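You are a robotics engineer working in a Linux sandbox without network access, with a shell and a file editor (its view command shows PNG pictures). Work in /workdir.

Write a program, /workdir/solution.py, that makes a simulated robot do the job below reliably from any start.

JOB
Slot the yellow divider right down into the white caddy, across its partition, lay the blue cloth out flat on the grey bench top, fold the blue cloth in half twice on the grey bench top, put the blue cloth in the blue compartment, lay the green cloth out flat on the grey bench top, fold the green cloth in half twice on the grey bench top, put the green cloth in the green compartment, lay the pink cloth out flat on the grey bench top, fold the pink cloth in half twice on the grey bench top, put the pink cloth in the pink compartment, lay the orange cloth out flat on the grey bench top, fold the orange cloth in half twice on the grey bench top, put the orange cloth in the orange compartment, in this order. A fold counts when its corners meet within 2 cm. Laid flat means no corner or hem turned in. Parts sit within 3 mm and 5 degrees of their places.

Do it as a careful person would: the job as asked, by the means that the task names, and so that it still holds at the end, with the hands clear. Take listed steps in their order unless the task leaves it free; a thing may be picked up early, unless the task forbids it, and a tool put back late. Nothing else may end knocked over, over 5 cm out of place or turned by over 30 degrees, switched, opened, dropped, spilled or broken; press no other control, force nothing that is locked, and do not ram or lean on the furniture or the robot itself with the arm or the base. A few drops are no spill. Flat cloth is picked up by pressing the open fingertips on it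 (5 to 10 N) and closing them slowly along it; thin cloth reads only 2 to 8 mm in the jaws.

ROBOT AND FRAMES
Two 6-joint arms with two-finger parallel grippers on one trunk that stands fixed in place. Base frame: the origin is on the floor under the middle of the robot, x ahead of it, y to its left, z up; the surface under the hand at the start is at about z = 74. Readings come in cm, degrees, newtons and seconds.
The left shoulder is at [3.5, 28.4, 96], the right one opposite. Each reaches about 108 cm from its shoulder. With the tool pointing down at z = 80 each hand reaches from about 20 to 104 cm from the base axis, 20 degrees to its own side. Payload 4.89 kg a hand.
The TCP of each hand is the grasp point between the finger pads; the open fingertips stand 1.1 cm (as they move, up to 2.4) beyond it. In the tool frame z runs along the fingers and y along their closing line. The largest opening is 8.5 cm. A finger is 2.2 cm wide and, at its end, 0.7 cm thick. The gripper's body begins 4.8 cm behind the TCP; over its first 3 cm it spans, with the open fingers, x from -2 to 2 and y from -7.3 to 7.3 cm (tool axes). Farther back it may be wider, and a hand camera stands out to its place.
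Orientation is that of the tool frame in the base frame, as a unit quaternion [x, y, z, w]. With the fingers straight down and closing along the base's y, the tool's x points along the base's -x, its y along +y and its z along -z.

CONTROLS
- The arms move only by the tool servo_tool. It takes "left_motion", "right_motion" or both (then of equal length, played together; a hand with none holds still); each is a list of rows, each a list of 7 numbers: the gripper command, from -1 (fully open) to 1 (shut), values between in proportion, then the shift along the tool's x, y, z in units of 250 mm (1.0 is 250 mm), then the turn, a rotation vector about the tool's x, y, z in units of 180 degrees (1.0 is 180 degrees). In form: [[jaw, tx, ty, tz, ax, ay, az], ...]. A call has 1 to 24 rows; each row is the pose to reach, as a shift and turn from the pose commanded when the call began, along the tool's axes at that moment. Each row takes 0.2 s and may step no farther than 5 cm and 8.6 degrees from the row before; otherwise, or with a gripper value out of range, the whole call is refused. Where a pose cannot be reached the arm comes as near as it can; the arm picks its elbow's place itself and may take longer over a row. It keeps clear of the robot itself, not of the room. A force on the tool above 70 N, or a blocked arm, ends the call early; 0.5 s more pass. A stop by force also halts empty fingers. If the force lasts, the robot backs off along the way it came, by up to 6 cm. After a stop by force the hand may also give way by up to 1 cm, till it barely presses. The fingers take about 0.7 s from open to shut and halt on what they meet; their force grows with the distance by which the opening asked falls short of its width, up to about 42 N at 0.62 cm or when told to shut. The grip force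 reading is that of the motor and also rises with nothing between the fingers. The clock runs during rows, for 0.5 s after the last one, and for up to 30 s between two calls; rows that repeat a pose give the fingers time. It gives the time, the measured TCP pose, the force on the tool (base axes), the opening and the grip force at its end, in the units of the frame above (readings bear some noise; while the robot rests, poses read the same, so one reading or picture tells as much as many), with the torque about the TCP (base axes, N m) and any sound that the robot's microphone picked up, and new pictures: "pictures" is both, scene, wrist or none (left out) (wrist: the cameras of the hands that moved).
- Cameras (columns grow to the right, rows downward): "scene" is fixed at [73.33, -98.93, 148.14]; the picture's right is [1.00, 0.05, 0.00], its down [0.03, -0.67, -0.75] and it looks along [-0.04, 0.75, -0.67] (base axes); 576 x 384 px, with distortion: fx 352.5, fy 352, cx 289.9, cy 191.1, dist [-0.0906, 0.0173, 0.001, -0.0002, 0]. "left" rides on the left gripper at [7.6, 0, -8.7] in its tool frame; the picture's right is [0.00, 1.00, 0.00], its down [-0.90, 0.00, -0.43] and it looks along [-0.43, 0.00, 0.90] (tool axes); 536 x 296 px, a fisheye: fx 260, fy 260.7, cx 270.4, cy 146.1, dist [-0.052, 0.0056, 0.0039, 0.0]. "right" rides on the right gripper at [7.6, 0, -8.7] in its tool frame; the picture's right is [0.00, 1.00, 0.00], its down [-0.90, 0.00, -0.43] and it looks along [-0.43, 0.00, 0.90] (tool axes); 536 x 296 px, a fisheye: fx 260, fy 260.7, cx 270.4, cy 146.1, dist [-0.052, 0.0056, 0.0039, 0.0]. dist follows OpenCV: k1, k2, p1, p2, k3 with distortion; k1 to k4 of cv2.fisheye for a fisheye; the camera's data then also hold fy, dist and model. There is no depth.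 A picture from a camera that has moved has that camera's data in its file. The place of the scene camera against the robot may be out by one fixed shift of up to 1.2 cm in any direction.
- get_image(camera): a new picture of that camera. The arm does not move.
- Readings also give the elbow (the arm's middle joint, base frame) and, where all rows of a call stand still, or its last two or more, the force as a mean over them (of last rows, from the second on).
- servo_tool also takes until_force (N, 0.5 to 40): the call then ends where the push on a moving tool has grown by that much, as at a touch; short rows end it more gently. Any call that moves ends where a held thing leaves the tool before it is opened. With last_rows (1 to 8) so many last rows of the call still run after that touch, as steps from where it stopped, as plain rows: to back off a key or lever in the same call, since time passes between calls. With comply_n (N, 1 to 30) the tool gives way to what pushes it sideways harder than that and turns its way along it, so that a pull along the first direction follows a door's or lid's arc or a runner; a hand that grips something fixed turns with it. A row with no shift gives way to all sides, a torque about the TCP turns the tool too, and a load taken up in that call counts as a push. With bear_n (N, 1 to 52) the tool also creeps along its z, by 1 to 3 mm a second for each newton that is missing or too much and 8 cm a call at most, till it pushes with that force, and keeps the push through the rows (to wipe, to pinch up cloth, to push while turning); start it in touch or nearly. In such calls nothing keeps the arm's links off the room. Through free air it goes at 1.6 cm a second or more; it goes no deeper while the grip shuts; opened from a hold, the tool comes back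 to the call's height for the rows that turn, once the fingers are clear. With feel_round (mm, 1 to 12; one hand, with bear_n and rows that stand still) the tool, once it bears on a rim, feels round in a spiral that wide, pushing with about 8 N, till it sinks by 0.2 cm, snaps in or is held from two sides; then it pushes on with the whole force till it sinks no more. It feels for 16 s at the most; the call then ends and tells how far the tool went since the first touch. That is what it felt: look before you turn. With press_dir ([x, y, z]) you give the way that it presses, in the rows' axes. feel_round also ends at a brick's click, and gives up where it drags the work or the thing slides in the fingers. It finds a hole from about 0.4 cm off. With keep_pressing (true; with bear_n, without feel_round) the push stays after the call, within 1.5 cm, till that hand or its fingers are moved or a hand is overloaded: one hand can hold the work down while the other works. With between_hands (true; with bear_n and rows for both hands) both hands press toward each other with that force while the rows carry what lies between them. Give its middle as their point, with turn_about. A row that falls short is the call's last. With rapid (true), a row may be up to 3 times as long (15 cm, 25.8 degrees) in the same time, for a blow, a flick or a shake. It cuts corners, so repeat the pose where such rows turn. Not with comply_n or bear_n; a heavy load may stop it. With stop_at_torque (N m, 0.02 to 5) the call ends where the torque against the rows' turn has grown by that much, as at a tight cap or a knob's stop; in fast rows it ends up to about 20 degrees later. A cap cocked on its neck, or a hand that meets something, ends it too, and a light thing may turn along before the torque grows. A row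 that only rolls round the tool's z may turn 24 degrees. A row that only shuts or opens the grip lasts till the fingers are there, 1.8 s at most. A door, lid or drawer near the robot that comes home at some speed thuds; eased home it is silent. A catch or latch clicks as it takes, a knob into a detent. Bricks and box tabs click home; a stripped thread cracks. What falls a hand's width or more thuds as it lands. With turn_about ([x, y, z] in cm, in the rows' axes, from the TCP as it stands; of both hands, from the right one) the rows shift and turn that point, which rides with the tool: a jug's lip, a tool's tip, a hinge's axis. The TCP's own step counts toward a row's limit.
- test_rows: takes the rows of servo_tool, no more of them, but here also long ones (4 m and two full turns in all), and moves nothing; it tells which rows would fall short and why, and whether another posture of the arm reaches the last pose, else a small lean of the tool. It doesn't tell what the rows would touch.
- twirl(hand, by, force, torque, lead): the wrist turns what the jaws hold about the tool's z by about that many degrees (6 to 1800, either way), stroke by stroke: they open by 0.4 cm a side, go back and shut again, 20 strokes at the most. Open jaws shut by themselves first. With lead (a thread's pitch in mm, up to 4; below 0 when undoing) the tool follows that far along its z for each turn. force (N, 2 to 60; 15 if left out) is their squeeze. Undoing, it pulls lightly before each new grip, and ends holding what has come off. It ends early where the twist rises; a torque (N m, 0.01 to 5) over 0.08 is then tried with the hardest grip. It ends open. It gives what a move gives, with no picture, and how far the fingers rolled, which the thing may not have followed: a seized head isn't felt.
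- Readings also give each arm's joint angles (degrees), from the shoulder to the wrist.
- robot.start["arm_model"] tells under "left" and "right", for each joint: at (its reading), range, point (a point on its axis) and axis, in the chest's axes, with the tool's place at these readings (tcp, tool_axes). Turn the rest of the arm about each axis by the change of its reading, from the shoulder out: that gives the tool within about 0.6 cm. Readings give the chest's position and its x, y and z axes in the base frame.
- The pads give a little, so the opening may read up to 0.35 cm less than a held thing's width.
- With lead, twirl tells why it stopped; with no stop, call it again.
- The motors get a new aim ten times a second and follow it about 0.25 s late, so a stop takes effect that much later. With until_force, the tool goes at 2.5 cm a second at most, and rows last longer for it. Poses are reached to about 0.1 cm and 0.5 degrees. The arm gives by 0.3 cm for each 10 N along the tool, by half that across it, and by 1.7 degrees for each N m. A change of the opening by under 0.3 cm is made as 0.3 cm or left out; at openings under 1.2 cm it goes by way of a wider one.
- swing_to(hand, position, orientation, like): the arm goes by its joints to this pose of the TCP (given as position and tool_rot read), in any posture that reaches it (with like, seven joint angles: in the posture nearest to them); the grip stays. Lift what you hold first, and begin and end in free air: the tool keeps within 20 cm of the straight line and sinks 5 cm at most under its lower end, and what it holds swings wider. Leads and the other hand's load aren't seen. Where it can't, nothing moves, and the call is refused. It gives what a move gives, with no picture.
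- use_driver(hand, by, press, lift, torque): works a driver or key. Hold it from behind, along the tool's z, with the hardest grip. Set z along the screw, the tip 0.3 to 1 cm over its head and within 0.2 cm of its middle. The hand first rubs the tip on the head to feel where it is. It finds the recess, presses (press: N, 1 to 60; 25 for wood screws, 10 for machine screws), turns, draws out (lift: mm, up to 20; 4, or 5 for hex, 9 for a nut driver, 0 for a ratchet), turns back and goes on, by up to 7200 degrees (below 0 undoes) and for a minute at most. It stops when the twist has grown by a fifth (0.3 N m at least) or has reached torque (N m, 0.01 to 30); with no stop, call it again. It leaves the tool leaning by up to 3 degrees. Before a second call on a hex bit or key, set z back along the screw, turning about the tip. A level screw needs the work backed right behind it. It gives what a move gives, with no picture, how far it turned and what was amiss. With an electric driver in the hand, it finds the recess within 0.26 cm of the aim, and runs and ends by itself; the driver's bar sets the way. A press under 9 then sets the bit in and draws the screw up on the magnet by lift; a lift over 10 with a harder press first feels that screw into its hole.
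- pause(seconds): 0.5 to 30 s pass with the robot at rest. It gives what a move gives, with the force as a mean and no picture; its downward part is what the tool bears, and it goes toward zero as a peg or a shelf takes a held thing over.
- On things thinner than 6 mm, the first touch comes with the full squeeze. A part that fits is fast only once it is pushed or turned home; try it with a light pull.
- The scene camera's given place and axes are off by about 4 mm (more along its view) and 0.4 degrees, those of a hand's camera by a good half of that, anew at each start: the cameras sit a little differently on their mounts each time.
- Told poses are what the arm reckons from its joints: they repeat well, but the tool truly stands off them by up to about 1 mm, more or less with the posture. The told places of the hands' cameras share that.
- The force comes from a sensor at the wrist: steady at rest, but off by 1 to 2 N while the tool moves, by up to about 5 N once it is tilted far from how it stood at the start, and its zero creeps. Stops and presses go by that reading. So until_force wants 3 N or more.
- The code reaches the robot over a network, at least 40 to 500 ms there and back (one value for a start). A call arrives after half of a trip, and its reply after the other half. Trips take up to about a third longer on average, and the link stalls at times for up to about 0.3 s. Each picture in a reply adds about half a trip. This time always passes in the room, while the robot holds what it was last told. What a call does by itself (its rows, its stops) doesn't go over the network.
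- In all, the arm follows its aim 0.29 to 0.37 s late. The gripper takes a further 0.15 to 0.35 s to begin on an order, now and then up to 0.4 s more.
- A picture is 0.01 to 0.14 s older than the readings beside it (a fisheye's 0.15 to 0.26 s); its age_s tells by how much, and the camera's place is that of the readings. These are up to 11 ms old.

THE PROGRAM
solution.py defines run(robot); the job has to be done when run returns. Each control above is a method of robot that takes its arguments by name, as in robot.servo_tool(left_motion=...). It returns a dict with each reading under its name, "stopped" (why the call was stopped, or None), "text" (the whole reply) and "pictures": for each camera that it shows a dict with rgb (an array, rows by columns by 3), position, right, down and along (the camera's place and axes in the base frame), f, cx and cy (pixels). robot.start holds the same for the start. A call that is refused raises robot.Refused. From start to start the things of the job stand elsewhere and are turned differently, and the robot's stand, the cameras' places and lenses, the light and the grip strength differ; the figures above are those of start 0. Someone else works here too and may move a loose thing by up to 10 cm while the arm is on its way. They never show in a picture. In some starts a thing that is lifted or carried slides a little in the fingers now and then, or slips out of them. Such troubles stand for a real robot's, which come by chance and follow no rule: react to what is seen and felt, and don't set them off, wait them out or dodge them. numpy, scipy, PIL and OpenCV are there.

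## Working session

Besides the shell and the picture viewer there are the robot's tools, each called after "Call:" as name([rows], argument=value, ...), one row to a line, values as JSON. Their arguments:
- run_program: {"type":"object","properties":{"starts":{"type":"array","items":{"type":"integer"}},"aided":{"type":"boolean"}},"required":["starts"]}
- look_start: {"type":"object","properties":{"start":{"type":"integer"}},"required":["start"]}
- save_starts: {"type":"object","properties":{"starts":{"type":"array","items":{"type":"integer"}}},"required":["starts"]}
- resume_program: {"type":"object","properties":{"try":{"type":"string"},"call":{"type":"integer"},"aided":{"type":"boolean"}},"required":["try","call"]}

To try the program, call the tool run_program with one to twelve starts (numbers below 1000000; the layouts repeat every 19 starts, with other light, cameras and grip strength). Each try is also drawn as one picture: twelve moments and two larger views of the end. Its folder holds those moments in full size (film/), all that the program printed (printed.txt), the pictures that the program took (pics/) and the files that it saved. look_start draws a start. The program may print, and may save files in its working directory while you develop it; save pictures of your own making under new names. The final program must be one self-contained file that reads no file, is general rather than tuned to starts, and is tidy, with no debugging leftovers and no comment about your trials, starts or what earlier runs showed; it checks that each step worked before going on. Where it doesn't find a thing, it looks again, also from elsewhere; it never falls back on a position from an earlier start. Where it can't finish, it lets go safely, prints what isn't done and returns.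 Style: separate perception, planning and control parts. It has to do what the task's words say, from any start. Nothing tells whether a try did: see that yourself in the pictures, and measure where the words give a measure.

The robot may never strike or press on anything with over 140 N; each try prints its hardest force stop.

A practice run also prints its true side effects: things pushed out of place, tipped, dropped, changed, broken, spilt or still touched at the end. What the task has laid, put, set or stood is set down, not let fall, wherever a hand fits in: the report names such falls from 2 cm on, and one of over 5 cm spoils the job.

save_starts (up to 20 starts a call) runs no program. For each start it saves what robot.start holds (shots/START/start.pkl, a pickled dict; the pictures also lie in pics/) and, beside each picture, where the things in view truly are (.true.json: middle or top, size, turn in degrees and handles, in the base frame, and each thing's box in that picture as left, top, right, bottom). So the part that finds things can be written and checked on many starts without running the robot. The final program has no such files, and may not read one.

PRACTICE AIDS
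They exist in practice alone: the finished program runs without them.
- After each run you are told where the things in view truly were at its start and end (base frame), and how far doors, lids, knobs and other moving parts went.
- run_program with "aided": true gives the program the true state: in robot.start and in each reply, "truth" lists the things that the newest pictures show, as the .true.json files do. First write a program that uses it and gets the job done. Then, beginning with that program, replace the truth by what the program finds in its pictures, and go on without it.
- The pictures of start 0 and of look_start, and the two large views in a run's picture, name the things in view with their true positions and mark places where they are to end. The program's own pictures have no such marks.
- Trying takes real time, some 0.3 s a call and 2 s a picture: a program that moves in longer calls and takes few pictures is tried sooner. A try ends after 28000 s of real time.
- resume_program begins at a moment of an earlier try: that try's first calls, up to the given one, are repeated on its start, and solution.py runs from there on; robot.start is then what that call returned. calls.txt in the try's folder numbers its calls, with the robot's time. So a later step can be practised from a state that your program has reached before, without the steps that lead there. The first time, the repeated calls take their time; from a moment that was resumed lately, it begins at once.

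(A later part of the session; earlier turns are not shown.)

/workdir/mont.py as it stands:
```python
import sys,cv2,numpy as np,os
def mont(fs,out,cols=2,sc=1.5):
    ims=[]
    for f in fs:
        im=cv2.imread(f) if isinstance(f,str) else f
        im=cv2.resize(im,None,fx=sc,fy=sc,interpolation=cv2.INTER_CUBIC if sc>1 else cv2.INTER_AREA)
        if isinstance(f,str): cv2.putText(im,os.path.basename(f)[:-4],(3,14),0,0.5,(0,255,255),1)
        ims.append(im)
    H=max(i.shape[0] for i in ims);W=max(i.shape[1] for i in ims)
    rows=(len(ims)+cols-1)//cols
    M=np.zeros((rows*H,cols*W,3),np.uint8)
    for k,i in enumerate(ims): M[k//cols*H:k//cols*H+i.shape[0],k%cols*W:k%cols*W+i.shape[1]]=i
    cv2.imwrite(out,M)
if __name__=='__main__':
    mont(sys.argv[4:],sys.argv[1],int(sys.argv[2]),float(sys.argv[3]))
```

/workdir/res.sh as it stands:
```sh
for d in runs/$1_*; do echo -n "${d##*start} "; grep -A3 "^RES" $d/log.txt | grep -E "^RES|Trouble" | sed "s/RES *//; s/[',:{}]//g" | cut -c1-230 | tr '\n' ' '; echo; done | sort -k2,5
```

```bash
cd /workdir && ./res.sh 029
```

```text
210 g 1.4 47 p.23/.49 h.23/.49 len [12.6 12.5 13.0 12.8] hang [8.2 8.4 10.0 9.5] MAX 1.5 long[0.1 -0.0 -0.9] lat[-0.4 0.3 0.7] z[1.6 1.3 0.4 0.1] E0.1 top 2.4 stow [[0.55]] MAX 1.1 long[0.7 0.8 0.7] lat[-0.8 -0.0 -0.1] z[2.0 1.8 0.9 0.6] 
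215 g 2.8 52 p.24/.43 h.24/.43 len [12.3 12.6 12.8 12.7] hang [8.7 11.4 9.1 9.6] MAX 5.6 long[1.4 -1.9 -2.0] lat[-2.3 2.2 2.0] z[0.9 0.8 0.3 0.1] E3.9 top 3.0 stow [[0.36]] MAX 3.2 long[1.7 0.3 0.2] lat[-2.7 -0.2 -0.5] z[1.2 1.4 0.8 0.6] 
212 le stopped in row 9 (right hand) the arm was blocked (forearm on something outside); the commanded pose is now the measured one  
209 opped) <run_path>.Trouble stopped in row 3 (left hand) the held thing left the tool; the commanded pose is now the measured one  
211 opped) <run_path>.Trouble stopped in row 3 (left hand) the held thing left the tool; the commanded pose is now the measured one  
213 slow 1 48 p.52/.36 l.36/.36 l.36/.36 l.36/.36 l.36/.36 h.36/.36 len [12.7 12.5 13.0 12.7] hang [10.2 10.4 12.7 10.1] MAX 3.3 long[0.0 1.7 -1.0] lat[-0.2 -1.4 0.5] z[1.2 0.9 0.1 0.3] E1.1 top 1.8 stow [[0.32]] MAX 2.9 long[-0.3 2.1 -0.5] lat[0.1 -1.2 0.0] z[1.5 1.4 0.5 0.5] 
```

```bash
cd /workdir; ls; wc -l src/*.py
```

```text
__pycache__
build.sh
col.py
d1.py
ed.py
film.py
hang.py
lg.sh
lib.py
ml.sh
mock.py
mont.py
old
peek.py
pics
pl.py
pv.py
res.sh
runs
sheet.py
shots
solution.py
src
start0
t1.py
t10.py
t11.py
t12.py
t2.py
t3.py
t4.py
t5.py
t6.py
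t7.py
t8.py
t9.py
tv.py
v
ws.py
z.py
zj.py
zz.py
    84 src/base0.py
     1 src/cap.py
    38 src/dev.py
    55 src/dev2.py
     8 src/dev3.py
   119 src/e.py
    20 src/e1.py
    14 src/e10.py
    13 src/e11.py
    12 src/e12.py
    24 src/e13.py
    48 src/e14.py
    68 src/e15.py
    59 src/e16.py
    90 src/e17.py
    30 src/e2.py
    25 src/e3.py
    33 src/e4.py
    39 src/e5.py
    77 src/e6.py
    27 src/e7.py
    36 src/e8.py
    37 src/e9.py
    82 src/ex.py
    25 src/geo.py
    92 src/p0_head.py
   302 src/p1_percep.py
   232 src/p2_cloth.py
   170 src/p3_plan.py
   333 src/p4_clothplan.py
   126 src/p5_control.py
   222 src/p6_hands.py
   245 src/p7_job.py
  2786 total
```

```bash
cd /workdir; cat src/e17.py; grep look runs/029_start210/log.txt; grep look runs/029_start215/log.txt
```

```text
OFFS = [(0,0),(0,5),(-5,0),(-15,0),(-10,0),(0,10),(5,0),(-10,5),(0,-5),(5,5),(-10,-5),(5,-10)]
def prelude(robot):
    lo = Lookout(Hands(Arms(robot), Reach(robot.start))); lo.survey()
    lo.bench.solids["stand"] = rectangle(lo.caddy.position + [0, 21, 0], 0, 34, 5)
    s = ClothStep(lo, "blue"); s.moves = iter(range(4)); s.leeway = 5
    s.near = np.array(TRUTH["blue cloth"]["centre"][:2])
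    return lo, s
def first(s):
    H = s.hands
    c = s.see(38, 0.15); s.spread(c, s.spot()); c = s.see(48, 0.15); s.stroke(c); c = s.see(48, 0.15)
    if c.unevenness() > 0.3: s.stroke(c); c = s.see(48, 0.15)
    spot = s.spot(); plan = H.choose(first_folds(c, spot, s.room(), s.laid)); note_sides(s.colour, plan, 1)
    H.fold(plan); s.note_laid(spot, plan)
    return s.see(42, 0.4)
@dataclass(frozen=True)
class OverEdge(Laying):
    brink: float = 0.0
    def hanging(self, clearance=2.5): return self.track.at(self.brink - 4, self.free + clearance + 0.5)
    def descent(self):
        at = self.track.at
        return [at(self.brink - 4, 4), at(self.brink, 2.5), at(-1.5, 2.5, self.tilt), at(0, self.height, self.tilt)]
def hanger(point, way, outward, opening, about, twist=-35, slope=28, depth=2.2):
    way, outward, up = at_height(way, 0), at_height(outward, 0), np.array([0, 0, 1.0])
    (c, s), (ct, st) = direction(slope), direction(twist)
    z, n = -c * outward - s * up, -s * outward + c * up
    x, o = ct * n + st * way, ct * way - st * n
    yaw, pitch, roll = Rotation.from_matrix(np.stack([-x, np.cross(z, x), -z], 1)).as_euler("ZYX", degrees=True)
    tips = point + depth / c * z - 1.1 * x + max(opening, 0.3) / 2 * o
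    pose = Pose(tips, wrap(yaw, about=about), -pitch, opening, roll)
    return pose.but(position=2 * tips - pose.tips)
@dataclass(frozen=True)
class Hung(Track):
    hook: str = None
    twist: float = 35
    def at(self, along, height, tilt=0.0, opening=0.0, out=0.0):
        poses = super().at(along, height, tilt, opening); h = self.hook
        outward = self.sense * SIDE[h] * leftward(self.way)
        xy = self.origin[:2] + (along + 0.15) * self.way + outward * (self.span / 2 + 1.6 + out)
        poses[h] = hanger(at_height(xy, self.origin[2] + max(height + 2.5, 3.2 + min(height, 0.5))), self.way, outward, opening, 110 * SIDE[h], self.twist + 5 * tilt)
        return poses
def hung(track, hand, twist): return Hung(**vars(track), hook=hand, twist=twist)
def trial(robot):
    lo, s = prelude(robot); H, A = s.hands, s.arms
    v = VARS[OFFS.index(which(robot)) % len(VARS)]; print("VAR", v); edge = 43 + which(robot)[0]
    doubled = first(s); spot = s.spot(); options = []; free = 10.3
    for (line, swing), splay in itertools.product(midlines(doubled.frame, spot[2], 1.6), (6, 9, 12, 16, 20)):
        if line.span < CLOTH_SIDE / 2 and line.sense == 1:
            line = replace(line, splay=splay)
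            track = line.moved(spot, -swing, free + 0.7 - CLOTH_SIDE / 4)
            options.append((5 * splay + abs(swing), (line, OverEdge(line.at(0, 0.3, 0, 8.5), track, free, 8, 5, 0.7, edge - track.origin[0]))))
    options = in_order(options)
    plan = H.choose(p for _, p in options); line = next(l for l, p in options if p is plan); note_sides("blue", plan, 2)
    ch = max(HANDS, key=lambda h: plan.grips[h].xy @ s.laid); oh = OTHER[ch]; hist = []
    note = lambda tag: hist.append(f"{tag}{A.width(oh):.2f}/{A.width(ch):.2f}".replace("0.", "."))
    poses = {ch: line.at(0, 0.3, 0, 5.3)[ch], oh: line.at(0, 0.3, 0, 5.3 if v.get("slow") else 8.3)[oh]}
    H.travel(*({hand: pose.raised(height) for hand, pose in poses.items()} for height in (0.9, 0.4, 0.18)))
    if v.get("slow"):
        A.shut(poses, rows=8, bear_n=7); note("p"); A.look(oh); n = _N[0]
        for up in (1, 2, 3, 3):
            A.move(H.lifts(poses, up), step=0.25); note("l"); A.look(oh)
    else:
        ws = {ch: [*np.linspace(5.3, 1.4, 8), 0, 0, 0, 0, 0], oh: [*np.linspace(8.3, v["g"], 8), *np.linspace(v["g"], 4.2, 4), 4.2]}
        A.play({h: [p.but(opening=w) for w in ws[h]] for h, p in A.poses().items()}, bear_n=7); A.look(oh); n = _N[0]
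        line = hung(line, oh, -35); plan = replace(plan, track=hung(plan.track, oh, 0)); still = A.pose(ch).raised(0.25)
        B = lambda height, opening, out=0: {ch: still, oh: line.at(0, height, 0, opening, out)[oh]}
        away = A.pose(oh).raised(6); away2 = away.at(away.xy - 14 * s.laid)
        A.follow([{ch: still, oh: p} for p in (away, away2, away2.but(yaw=away2.yaw + SIDE[oh] * 110))] + [B(2, 2.2, 4), B(0, 2.2, 3.0), B(0, 2.2, 3.0)]); A.look(oh)
        A.follow([B(0, 2.2), B(0.4, 2.2)], step=0.5); A.look(oh); A.look("scene")
        A.follow([B(0.4, 1.4), B(0.4, 0), B(0.4, 0), B(0.4, 0)]); note("p"); A.look(oh)
        plan = replace(plan, grips=line.at(0, 0.4))
        A.follow([line.at(0, 3)], step=1)
    A.follow(plan.ascent(s.reach), step=2.7); A.look(oh); note("h")
    hang = A.pose(ch).tips[2] - corners_of("blue")[order(), 2]
    if v.get("slow"): H.lay(plan)
    else:
        A.follow(plan.descent(), step=2.7); A.look(oh); at = plan.track.at
        A.move([{oh: at(0, 0.7, 5, 1.4)[oh].raised(0.4)}] * 3 + [{oh: at(0, 0.7, 5, 1.4, 4)[oh].raised(1.0)}], step=1)
        A.open([ch], 2.4); A.move([{ch: plan.retreat(2.4)[ch], oh: A.pose(oh).raised(8)}], step=2)
    side_b = -plan.track.sense * SIDE[oh] * leftward(plan.track.way); open_corner = -unit(side_b + plan.track.way); s.note_laid(spot, plan)
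    cloth = s.see(30, 0.7); e = cloth.second_fold_error(open_corner)
    print("\nRES", v, n, *hist, "len", fmt(abs(LAY[2][order()])), "hang", fmt(hang), layers("blue", s.laid), f"E{e:.1f}", "top", round(TRUTH["blue cloth"]["top_z"] - 74, 1))
    ways = []; _after(Hands, "lay", lambda self, r, p, *a: ways.append(p.track.way))
    ws = []; _after(Hands, "clamp", lambda self, r, c: ws.append([self.arms.width(h) for h in c.yaws]))
    s.stow(cloth, open_corner)
    print("\nRES    stow", ws, layers("blue", ways[-1]))
def run(robot):
    try: trial(Spy(robot))
    except Stop: print("VAR STOP")
    except Exception: print("RES", _tb.format_exc()[-130:].replace("\n", " "))
VARS = [dict(g=4.2), dict(g=1.4), dict(g=4.2), dict(g=1.4), dict(slow=1), dict(g=2.8)]
  #1 trial>prelude>survey>look scene
  #2 4s t=3.2 survey>see_caddy>look_down>look_from | l [45.96, 49.89, 103.99] F[-0.8, 0.32, 0.33] w8.53 g0.1 | r [69.35, -37.47, 105.69] F[-0.14, -0.04, 0.35] w8.53 g0.1
  #3 survey>see_caddy>look_down>look_from>look right
  #4 9s t=7.2 trial>prelude>survey>look_from | r [63.85, -25.27, 95.09] F[0.33, 0.1, 0.19] w8.53 g0.0
  #5 trial>prelude>survey>look_from>look right
  #6 14s t=11.1 trial>prelude>survey>look_from | r [68.39, -36.98, 83.38] F[0.2, 0.5, 0.2] w8.53 g0.0
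  #7 trial>prelude>survey>look_from>look right
  #8 18s t=15.0 trial>prelude>survey>look_from | r [63.92, -44.82, 93.06] F[0.57, -0.13, 0.14] w8.53 g0.0
  #9 trial>prelude>survey>look_from>look right
  #10 22s t=18.1 trial>prelude>survey>look_from | r [63.86, -11.71, 96.38] F[-0.07, 0.41, 0.22] w8.53 g0.0
  #11 trial>prelude>survey>look_from>look right
  #15 36s t=30.5 see_cloth>look_down>look_from | r [57.21, 20.53, 101.62] F[0.15, 0.75, 0.64] w8.47 g0.1
  #16 see_cloth>look_down>look_from>look right
  #27 162s t=69.3 see_cloth>look_down>look_from | l [46.07, 50.03, 103.82] F[-0.7, -0.24, 1.01] w8.53 g0.0 | r [56.95, 14.05, 111.54] F[-0.55, -0.14, 0.81] w8.53 g0.2
  #28 see_cloth>look_down>look_from>look right
  #32 182s t=79.8 see_cloth>look_down>look_from | l [46.28, 49.75, 103.86] F[-0.97, 0.13, 0.75] w8.53 g0.1 | r [57.07, 14.4, 110.91] F[-0.15, -0.2, 0.83] w8.53 g0.1
  #33 see_cloth>look_down>look_from>look right
  #42 250s t=106.9 see_cloth>look_down>look_from | l [45.84, 49.95, 103.71] F[-0.98, -0.24, 0.69] w8.47 g0.1 | r [65.07, 6.77, 105.59] F[-0.33, -0.21, 0.06] w8.53 g0.1
  #43 see_cloth>look_down>look_from>look right
  #47 trial>look left
  #50 trial>look left
  #52 trial>look left
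  #53 trial>look scene
  #55 trial>look left
  #58 trial>look left
  #60 trial>look left
  #64 432s t=155.5 see_cloth>look_down>look_from | l [46.22, 50.08, 103.89] F[-1.11, 0.02, 0.68] w8.53 g0.0 | r [60.51, 13.78, 93.57] F[-0.27, 0.06, 0.04] w8.53 g0.1
  #65 see_cloth>look_down>look_from>look right
  #72 trial>stow>look right
  #76 507s t=177.4 trial>stow>look_down>look_from | r [55.65, -23.28, 93.72] F[-0.63, 0.12, 0.26] w8.47 g0.0
  #77 trial>stow>look_down>look_from>look right
  #1 trial>prelude>survey>look scene
  #2 3s t=2.8 survey>see_caddy>look_down>look_from | l [45.99, 49.94, 103.99] F[-0.7, 0.5, -0.09] w8.53 g0.2 | r [68.74, -32.13, 105.7] F[-1.72, 1.13, -0.02] w8.53 g0.0
  #3 survey>see_caddy>look_down>look_from>look right
  #4 8s t=7.2 trial>prelude>survey>look_from | r [63.89, -20.32, 95.12] F[-0.18, 0.99, -0.31] w8.53 g0.0
  #5 trial>prelude>survey>look_from>look right
  #6 13s t=11.4 trial>prelude>survey>look_from | r [68.57, -32.02, 83.33] F[-0.6, 1.7, 0.2] w8.53 g0.1
  #7 trial>prelude>survey>look_from>look right
  #8 18s t=15.6 trial>prelude>survey>look_from | r [63.83, -40.01, 93.09] F[-1.13, -1.01, -1.5] w8.53 g0.1
  #9 trial>prelude>survey>look_from>look right
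  #10 22s t=19.0 trial>prelude>survey>look_from | r [63.84, -6.87, 96.47] F[-0.59, 0.26, -0.06] w8.53 g0.1
  #11 trial>prelude>survey>look_from>look right
  #15 42s t=31.8 see_cloth>look_down>look_from | r [57.41, 25.62, 101.48] F[-1.33, 0.47, -0.39] w8.48 g0.1
  #16 see_cloth>look_down>look_from>look right
  #27 164s t=71.1 see_cloth>look_down>look_from | l [46.01, 50.14, 103.79] F[-0.81, 0.68, 0.54] w8.53 g0.0 | r [54.74, 16.18, 111.73] F[-0.88, -0.9, 0.49] w8.53 g0.0
  #28 see_cloth>look_down>look_from>look right
  #32 194s t=81.9 see_cloth>look_down>look_from | l [46.25, 49.87, 103.81] F[-1.11, 0.63, 0.41] w8.53 g0.1 | r [54.81, 16.27, 111.43] F[-0.42, -0.54, 0.17] w8.53 g0.0
  #33 see_cloth>look_down>look_from>look right
  #37 216s t=92.6 see_cloth>look_down>look_from | l [46.2, 49.98, 103.68] F[-0.99, 1.01, 0.48] w8.53 g0.1 | r [55.14, 16.6, 110.95] F[-0.87, -0.76, 0.99] w8.53 g0.0
  #38 see_cloth>look_down>look_from>look right
  #47 284s t=116.8 see_cloth>look_down>look_from | l [45.95, 49.83, 104.13] F[-0.81, 0.7, 0.21] w8.53 g0.0 | r [63.62, 8.86, 105.7] F[-1.48, 0.35, 0.18] w8.53 g0.0
  #48 see_cloth>look_down>look_from>look right
  #52 trial>look left
  #55 trial>look left
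  #57 trial>look left
  #58 trial>look scene
  #60 trial>look left
  #63 trial>look left
  #65 trial>look left
  #69 446s t=169.4 see_cloth>look_down>look_from | l [46.11, 49.91, 104.08] F[-1.4, 1.05, 0.06] w8.53 g0.1 | r [59.43, 16.77, 93.67] F[-1.02, 0.77, 0.02] w8.53 g0.0
  #70 see_cloth>look_down>look_from>look right
  #78 trial>stow>look right
  #82 526s t=198.9 trial>stow>look_down>look_from | r [55.65, -29.12, 93.59] F[-1.52, -0.74, -0.91] w8.53 g0.0
  #83 trial>stow>look_down>look_from>look right
```

```bash
cd /workdir; cat pv.py; ls runs/029_start210/pics | head -50; python3 pv.py 3 1 029_start210:47,50,52,55,58,60 029_start215:52,55,57,60,63,65
```

```text
import sys,pickle,glob,cv2,numpy as np
from mont import mont
T=[]
for a in sys.argv[3:]:
    d,ns=a.split(':')
    for n in ns.split(','):
        x=pickle.load(open(f'runs/{d}/v{int(n):04d}.pkl','rb')); im=np.ascontiguousarray(x['pic']['rgb'][:,:,::-1])
        if x['cam']!='scene' and sys.argv[2]!='1': im=np.ascontiguousarray(im[40:,120:420])
        cv2.putText(im,f"{d[-3:]}#{n}",(2,12),0,0.45,(0,0,255),1); T.append(im)
mont(T,'v/a.png',int(sys.argv[1]),float(sys.argv[2]))
000_left.json
000_left.png
000_right.json
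000_right.png
000_scene.json
000_scene.png
001_scene.json
001_scene.png
003_right.json
003_right.png
006_right.json
006_right.png
008_right.json
008_right.png
011_right.json
011_right.png
013_right.json
013_right.png
020_right.json
020_right.png
037_right.json
037_right.png
043_right.json
043_right.png
057_right.json
057_right.png
063_left.json
063_left.png
067_left.json
067_left.png
069_left.json
069_left.png
070_scene.json
070_scene.png
072_left.json
072_left.png
075_left.json
075_left.png
078_left.json
078_left.png
084_right.json
084_right.png
092_right.json
092_right.png
097_right.json
097_right.png
```

View /workdir/v/a.png

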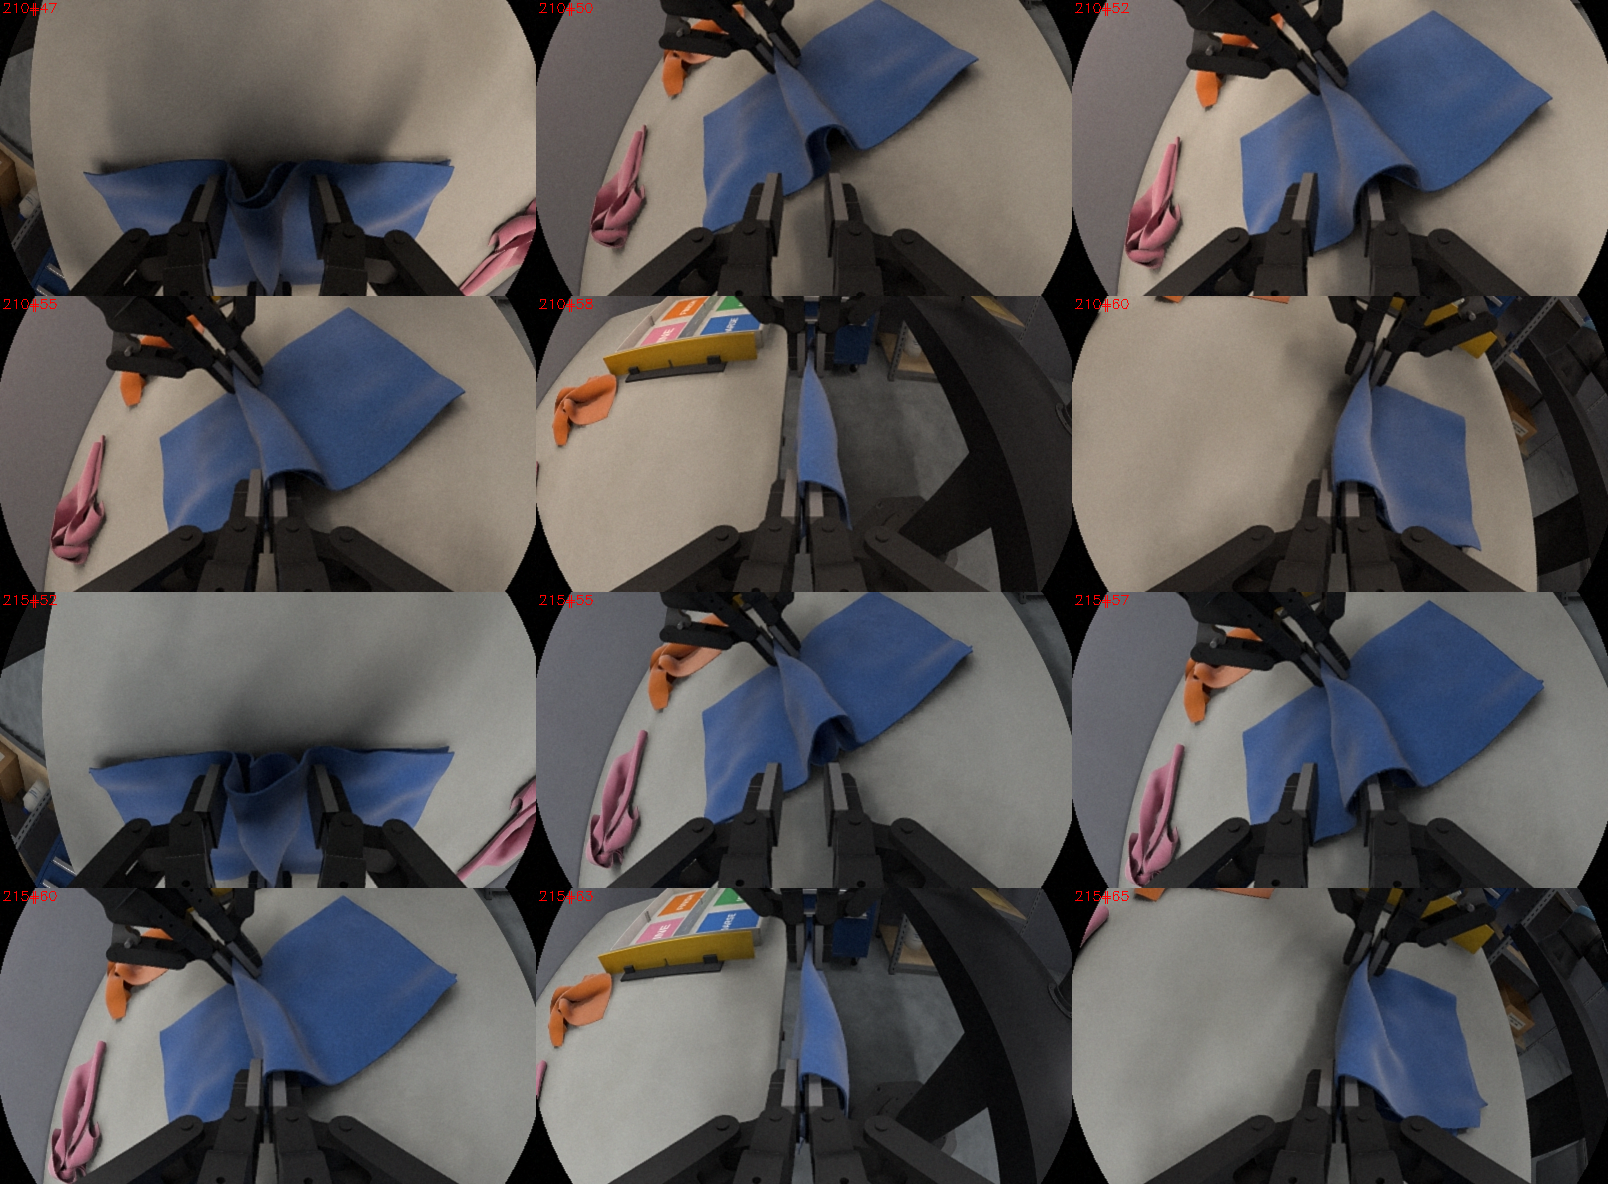

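```bash
cd /workdir; python3 pv.py 2 2.6 029_start210:47,50 029_start215:52,55 029_start209:47 029_start211:47 2>&1 | tail -1; grep -n "trial>look" runs/029_start2{09,11,12,13}/log.txt
```

```text
FileNotFoundError: [Errno 2] No such file or directory: 'runs/029_start209/v0047.pkl'
runs/029_start209/log.txt:58:  #46 trial>look left
runs/029_start211/log.txt:65:  #51 trial>look left
runs/029_start212/log.txt:58:  #46 trial>look right
runs/029_start213/log.txt:60:  #48 trial>look left
runs/029_start213/log.txt:62:  #50 trial>look left
runs/029_start213/log.txt:64:  #52 trial>look left
runs/029_start213/log.txt:66:  #54 trial>look left
runs/029_start213/log.txt:68:  #56 trial>look left
runs/029_start213/log.txt:70:  #58 trial>look left
```

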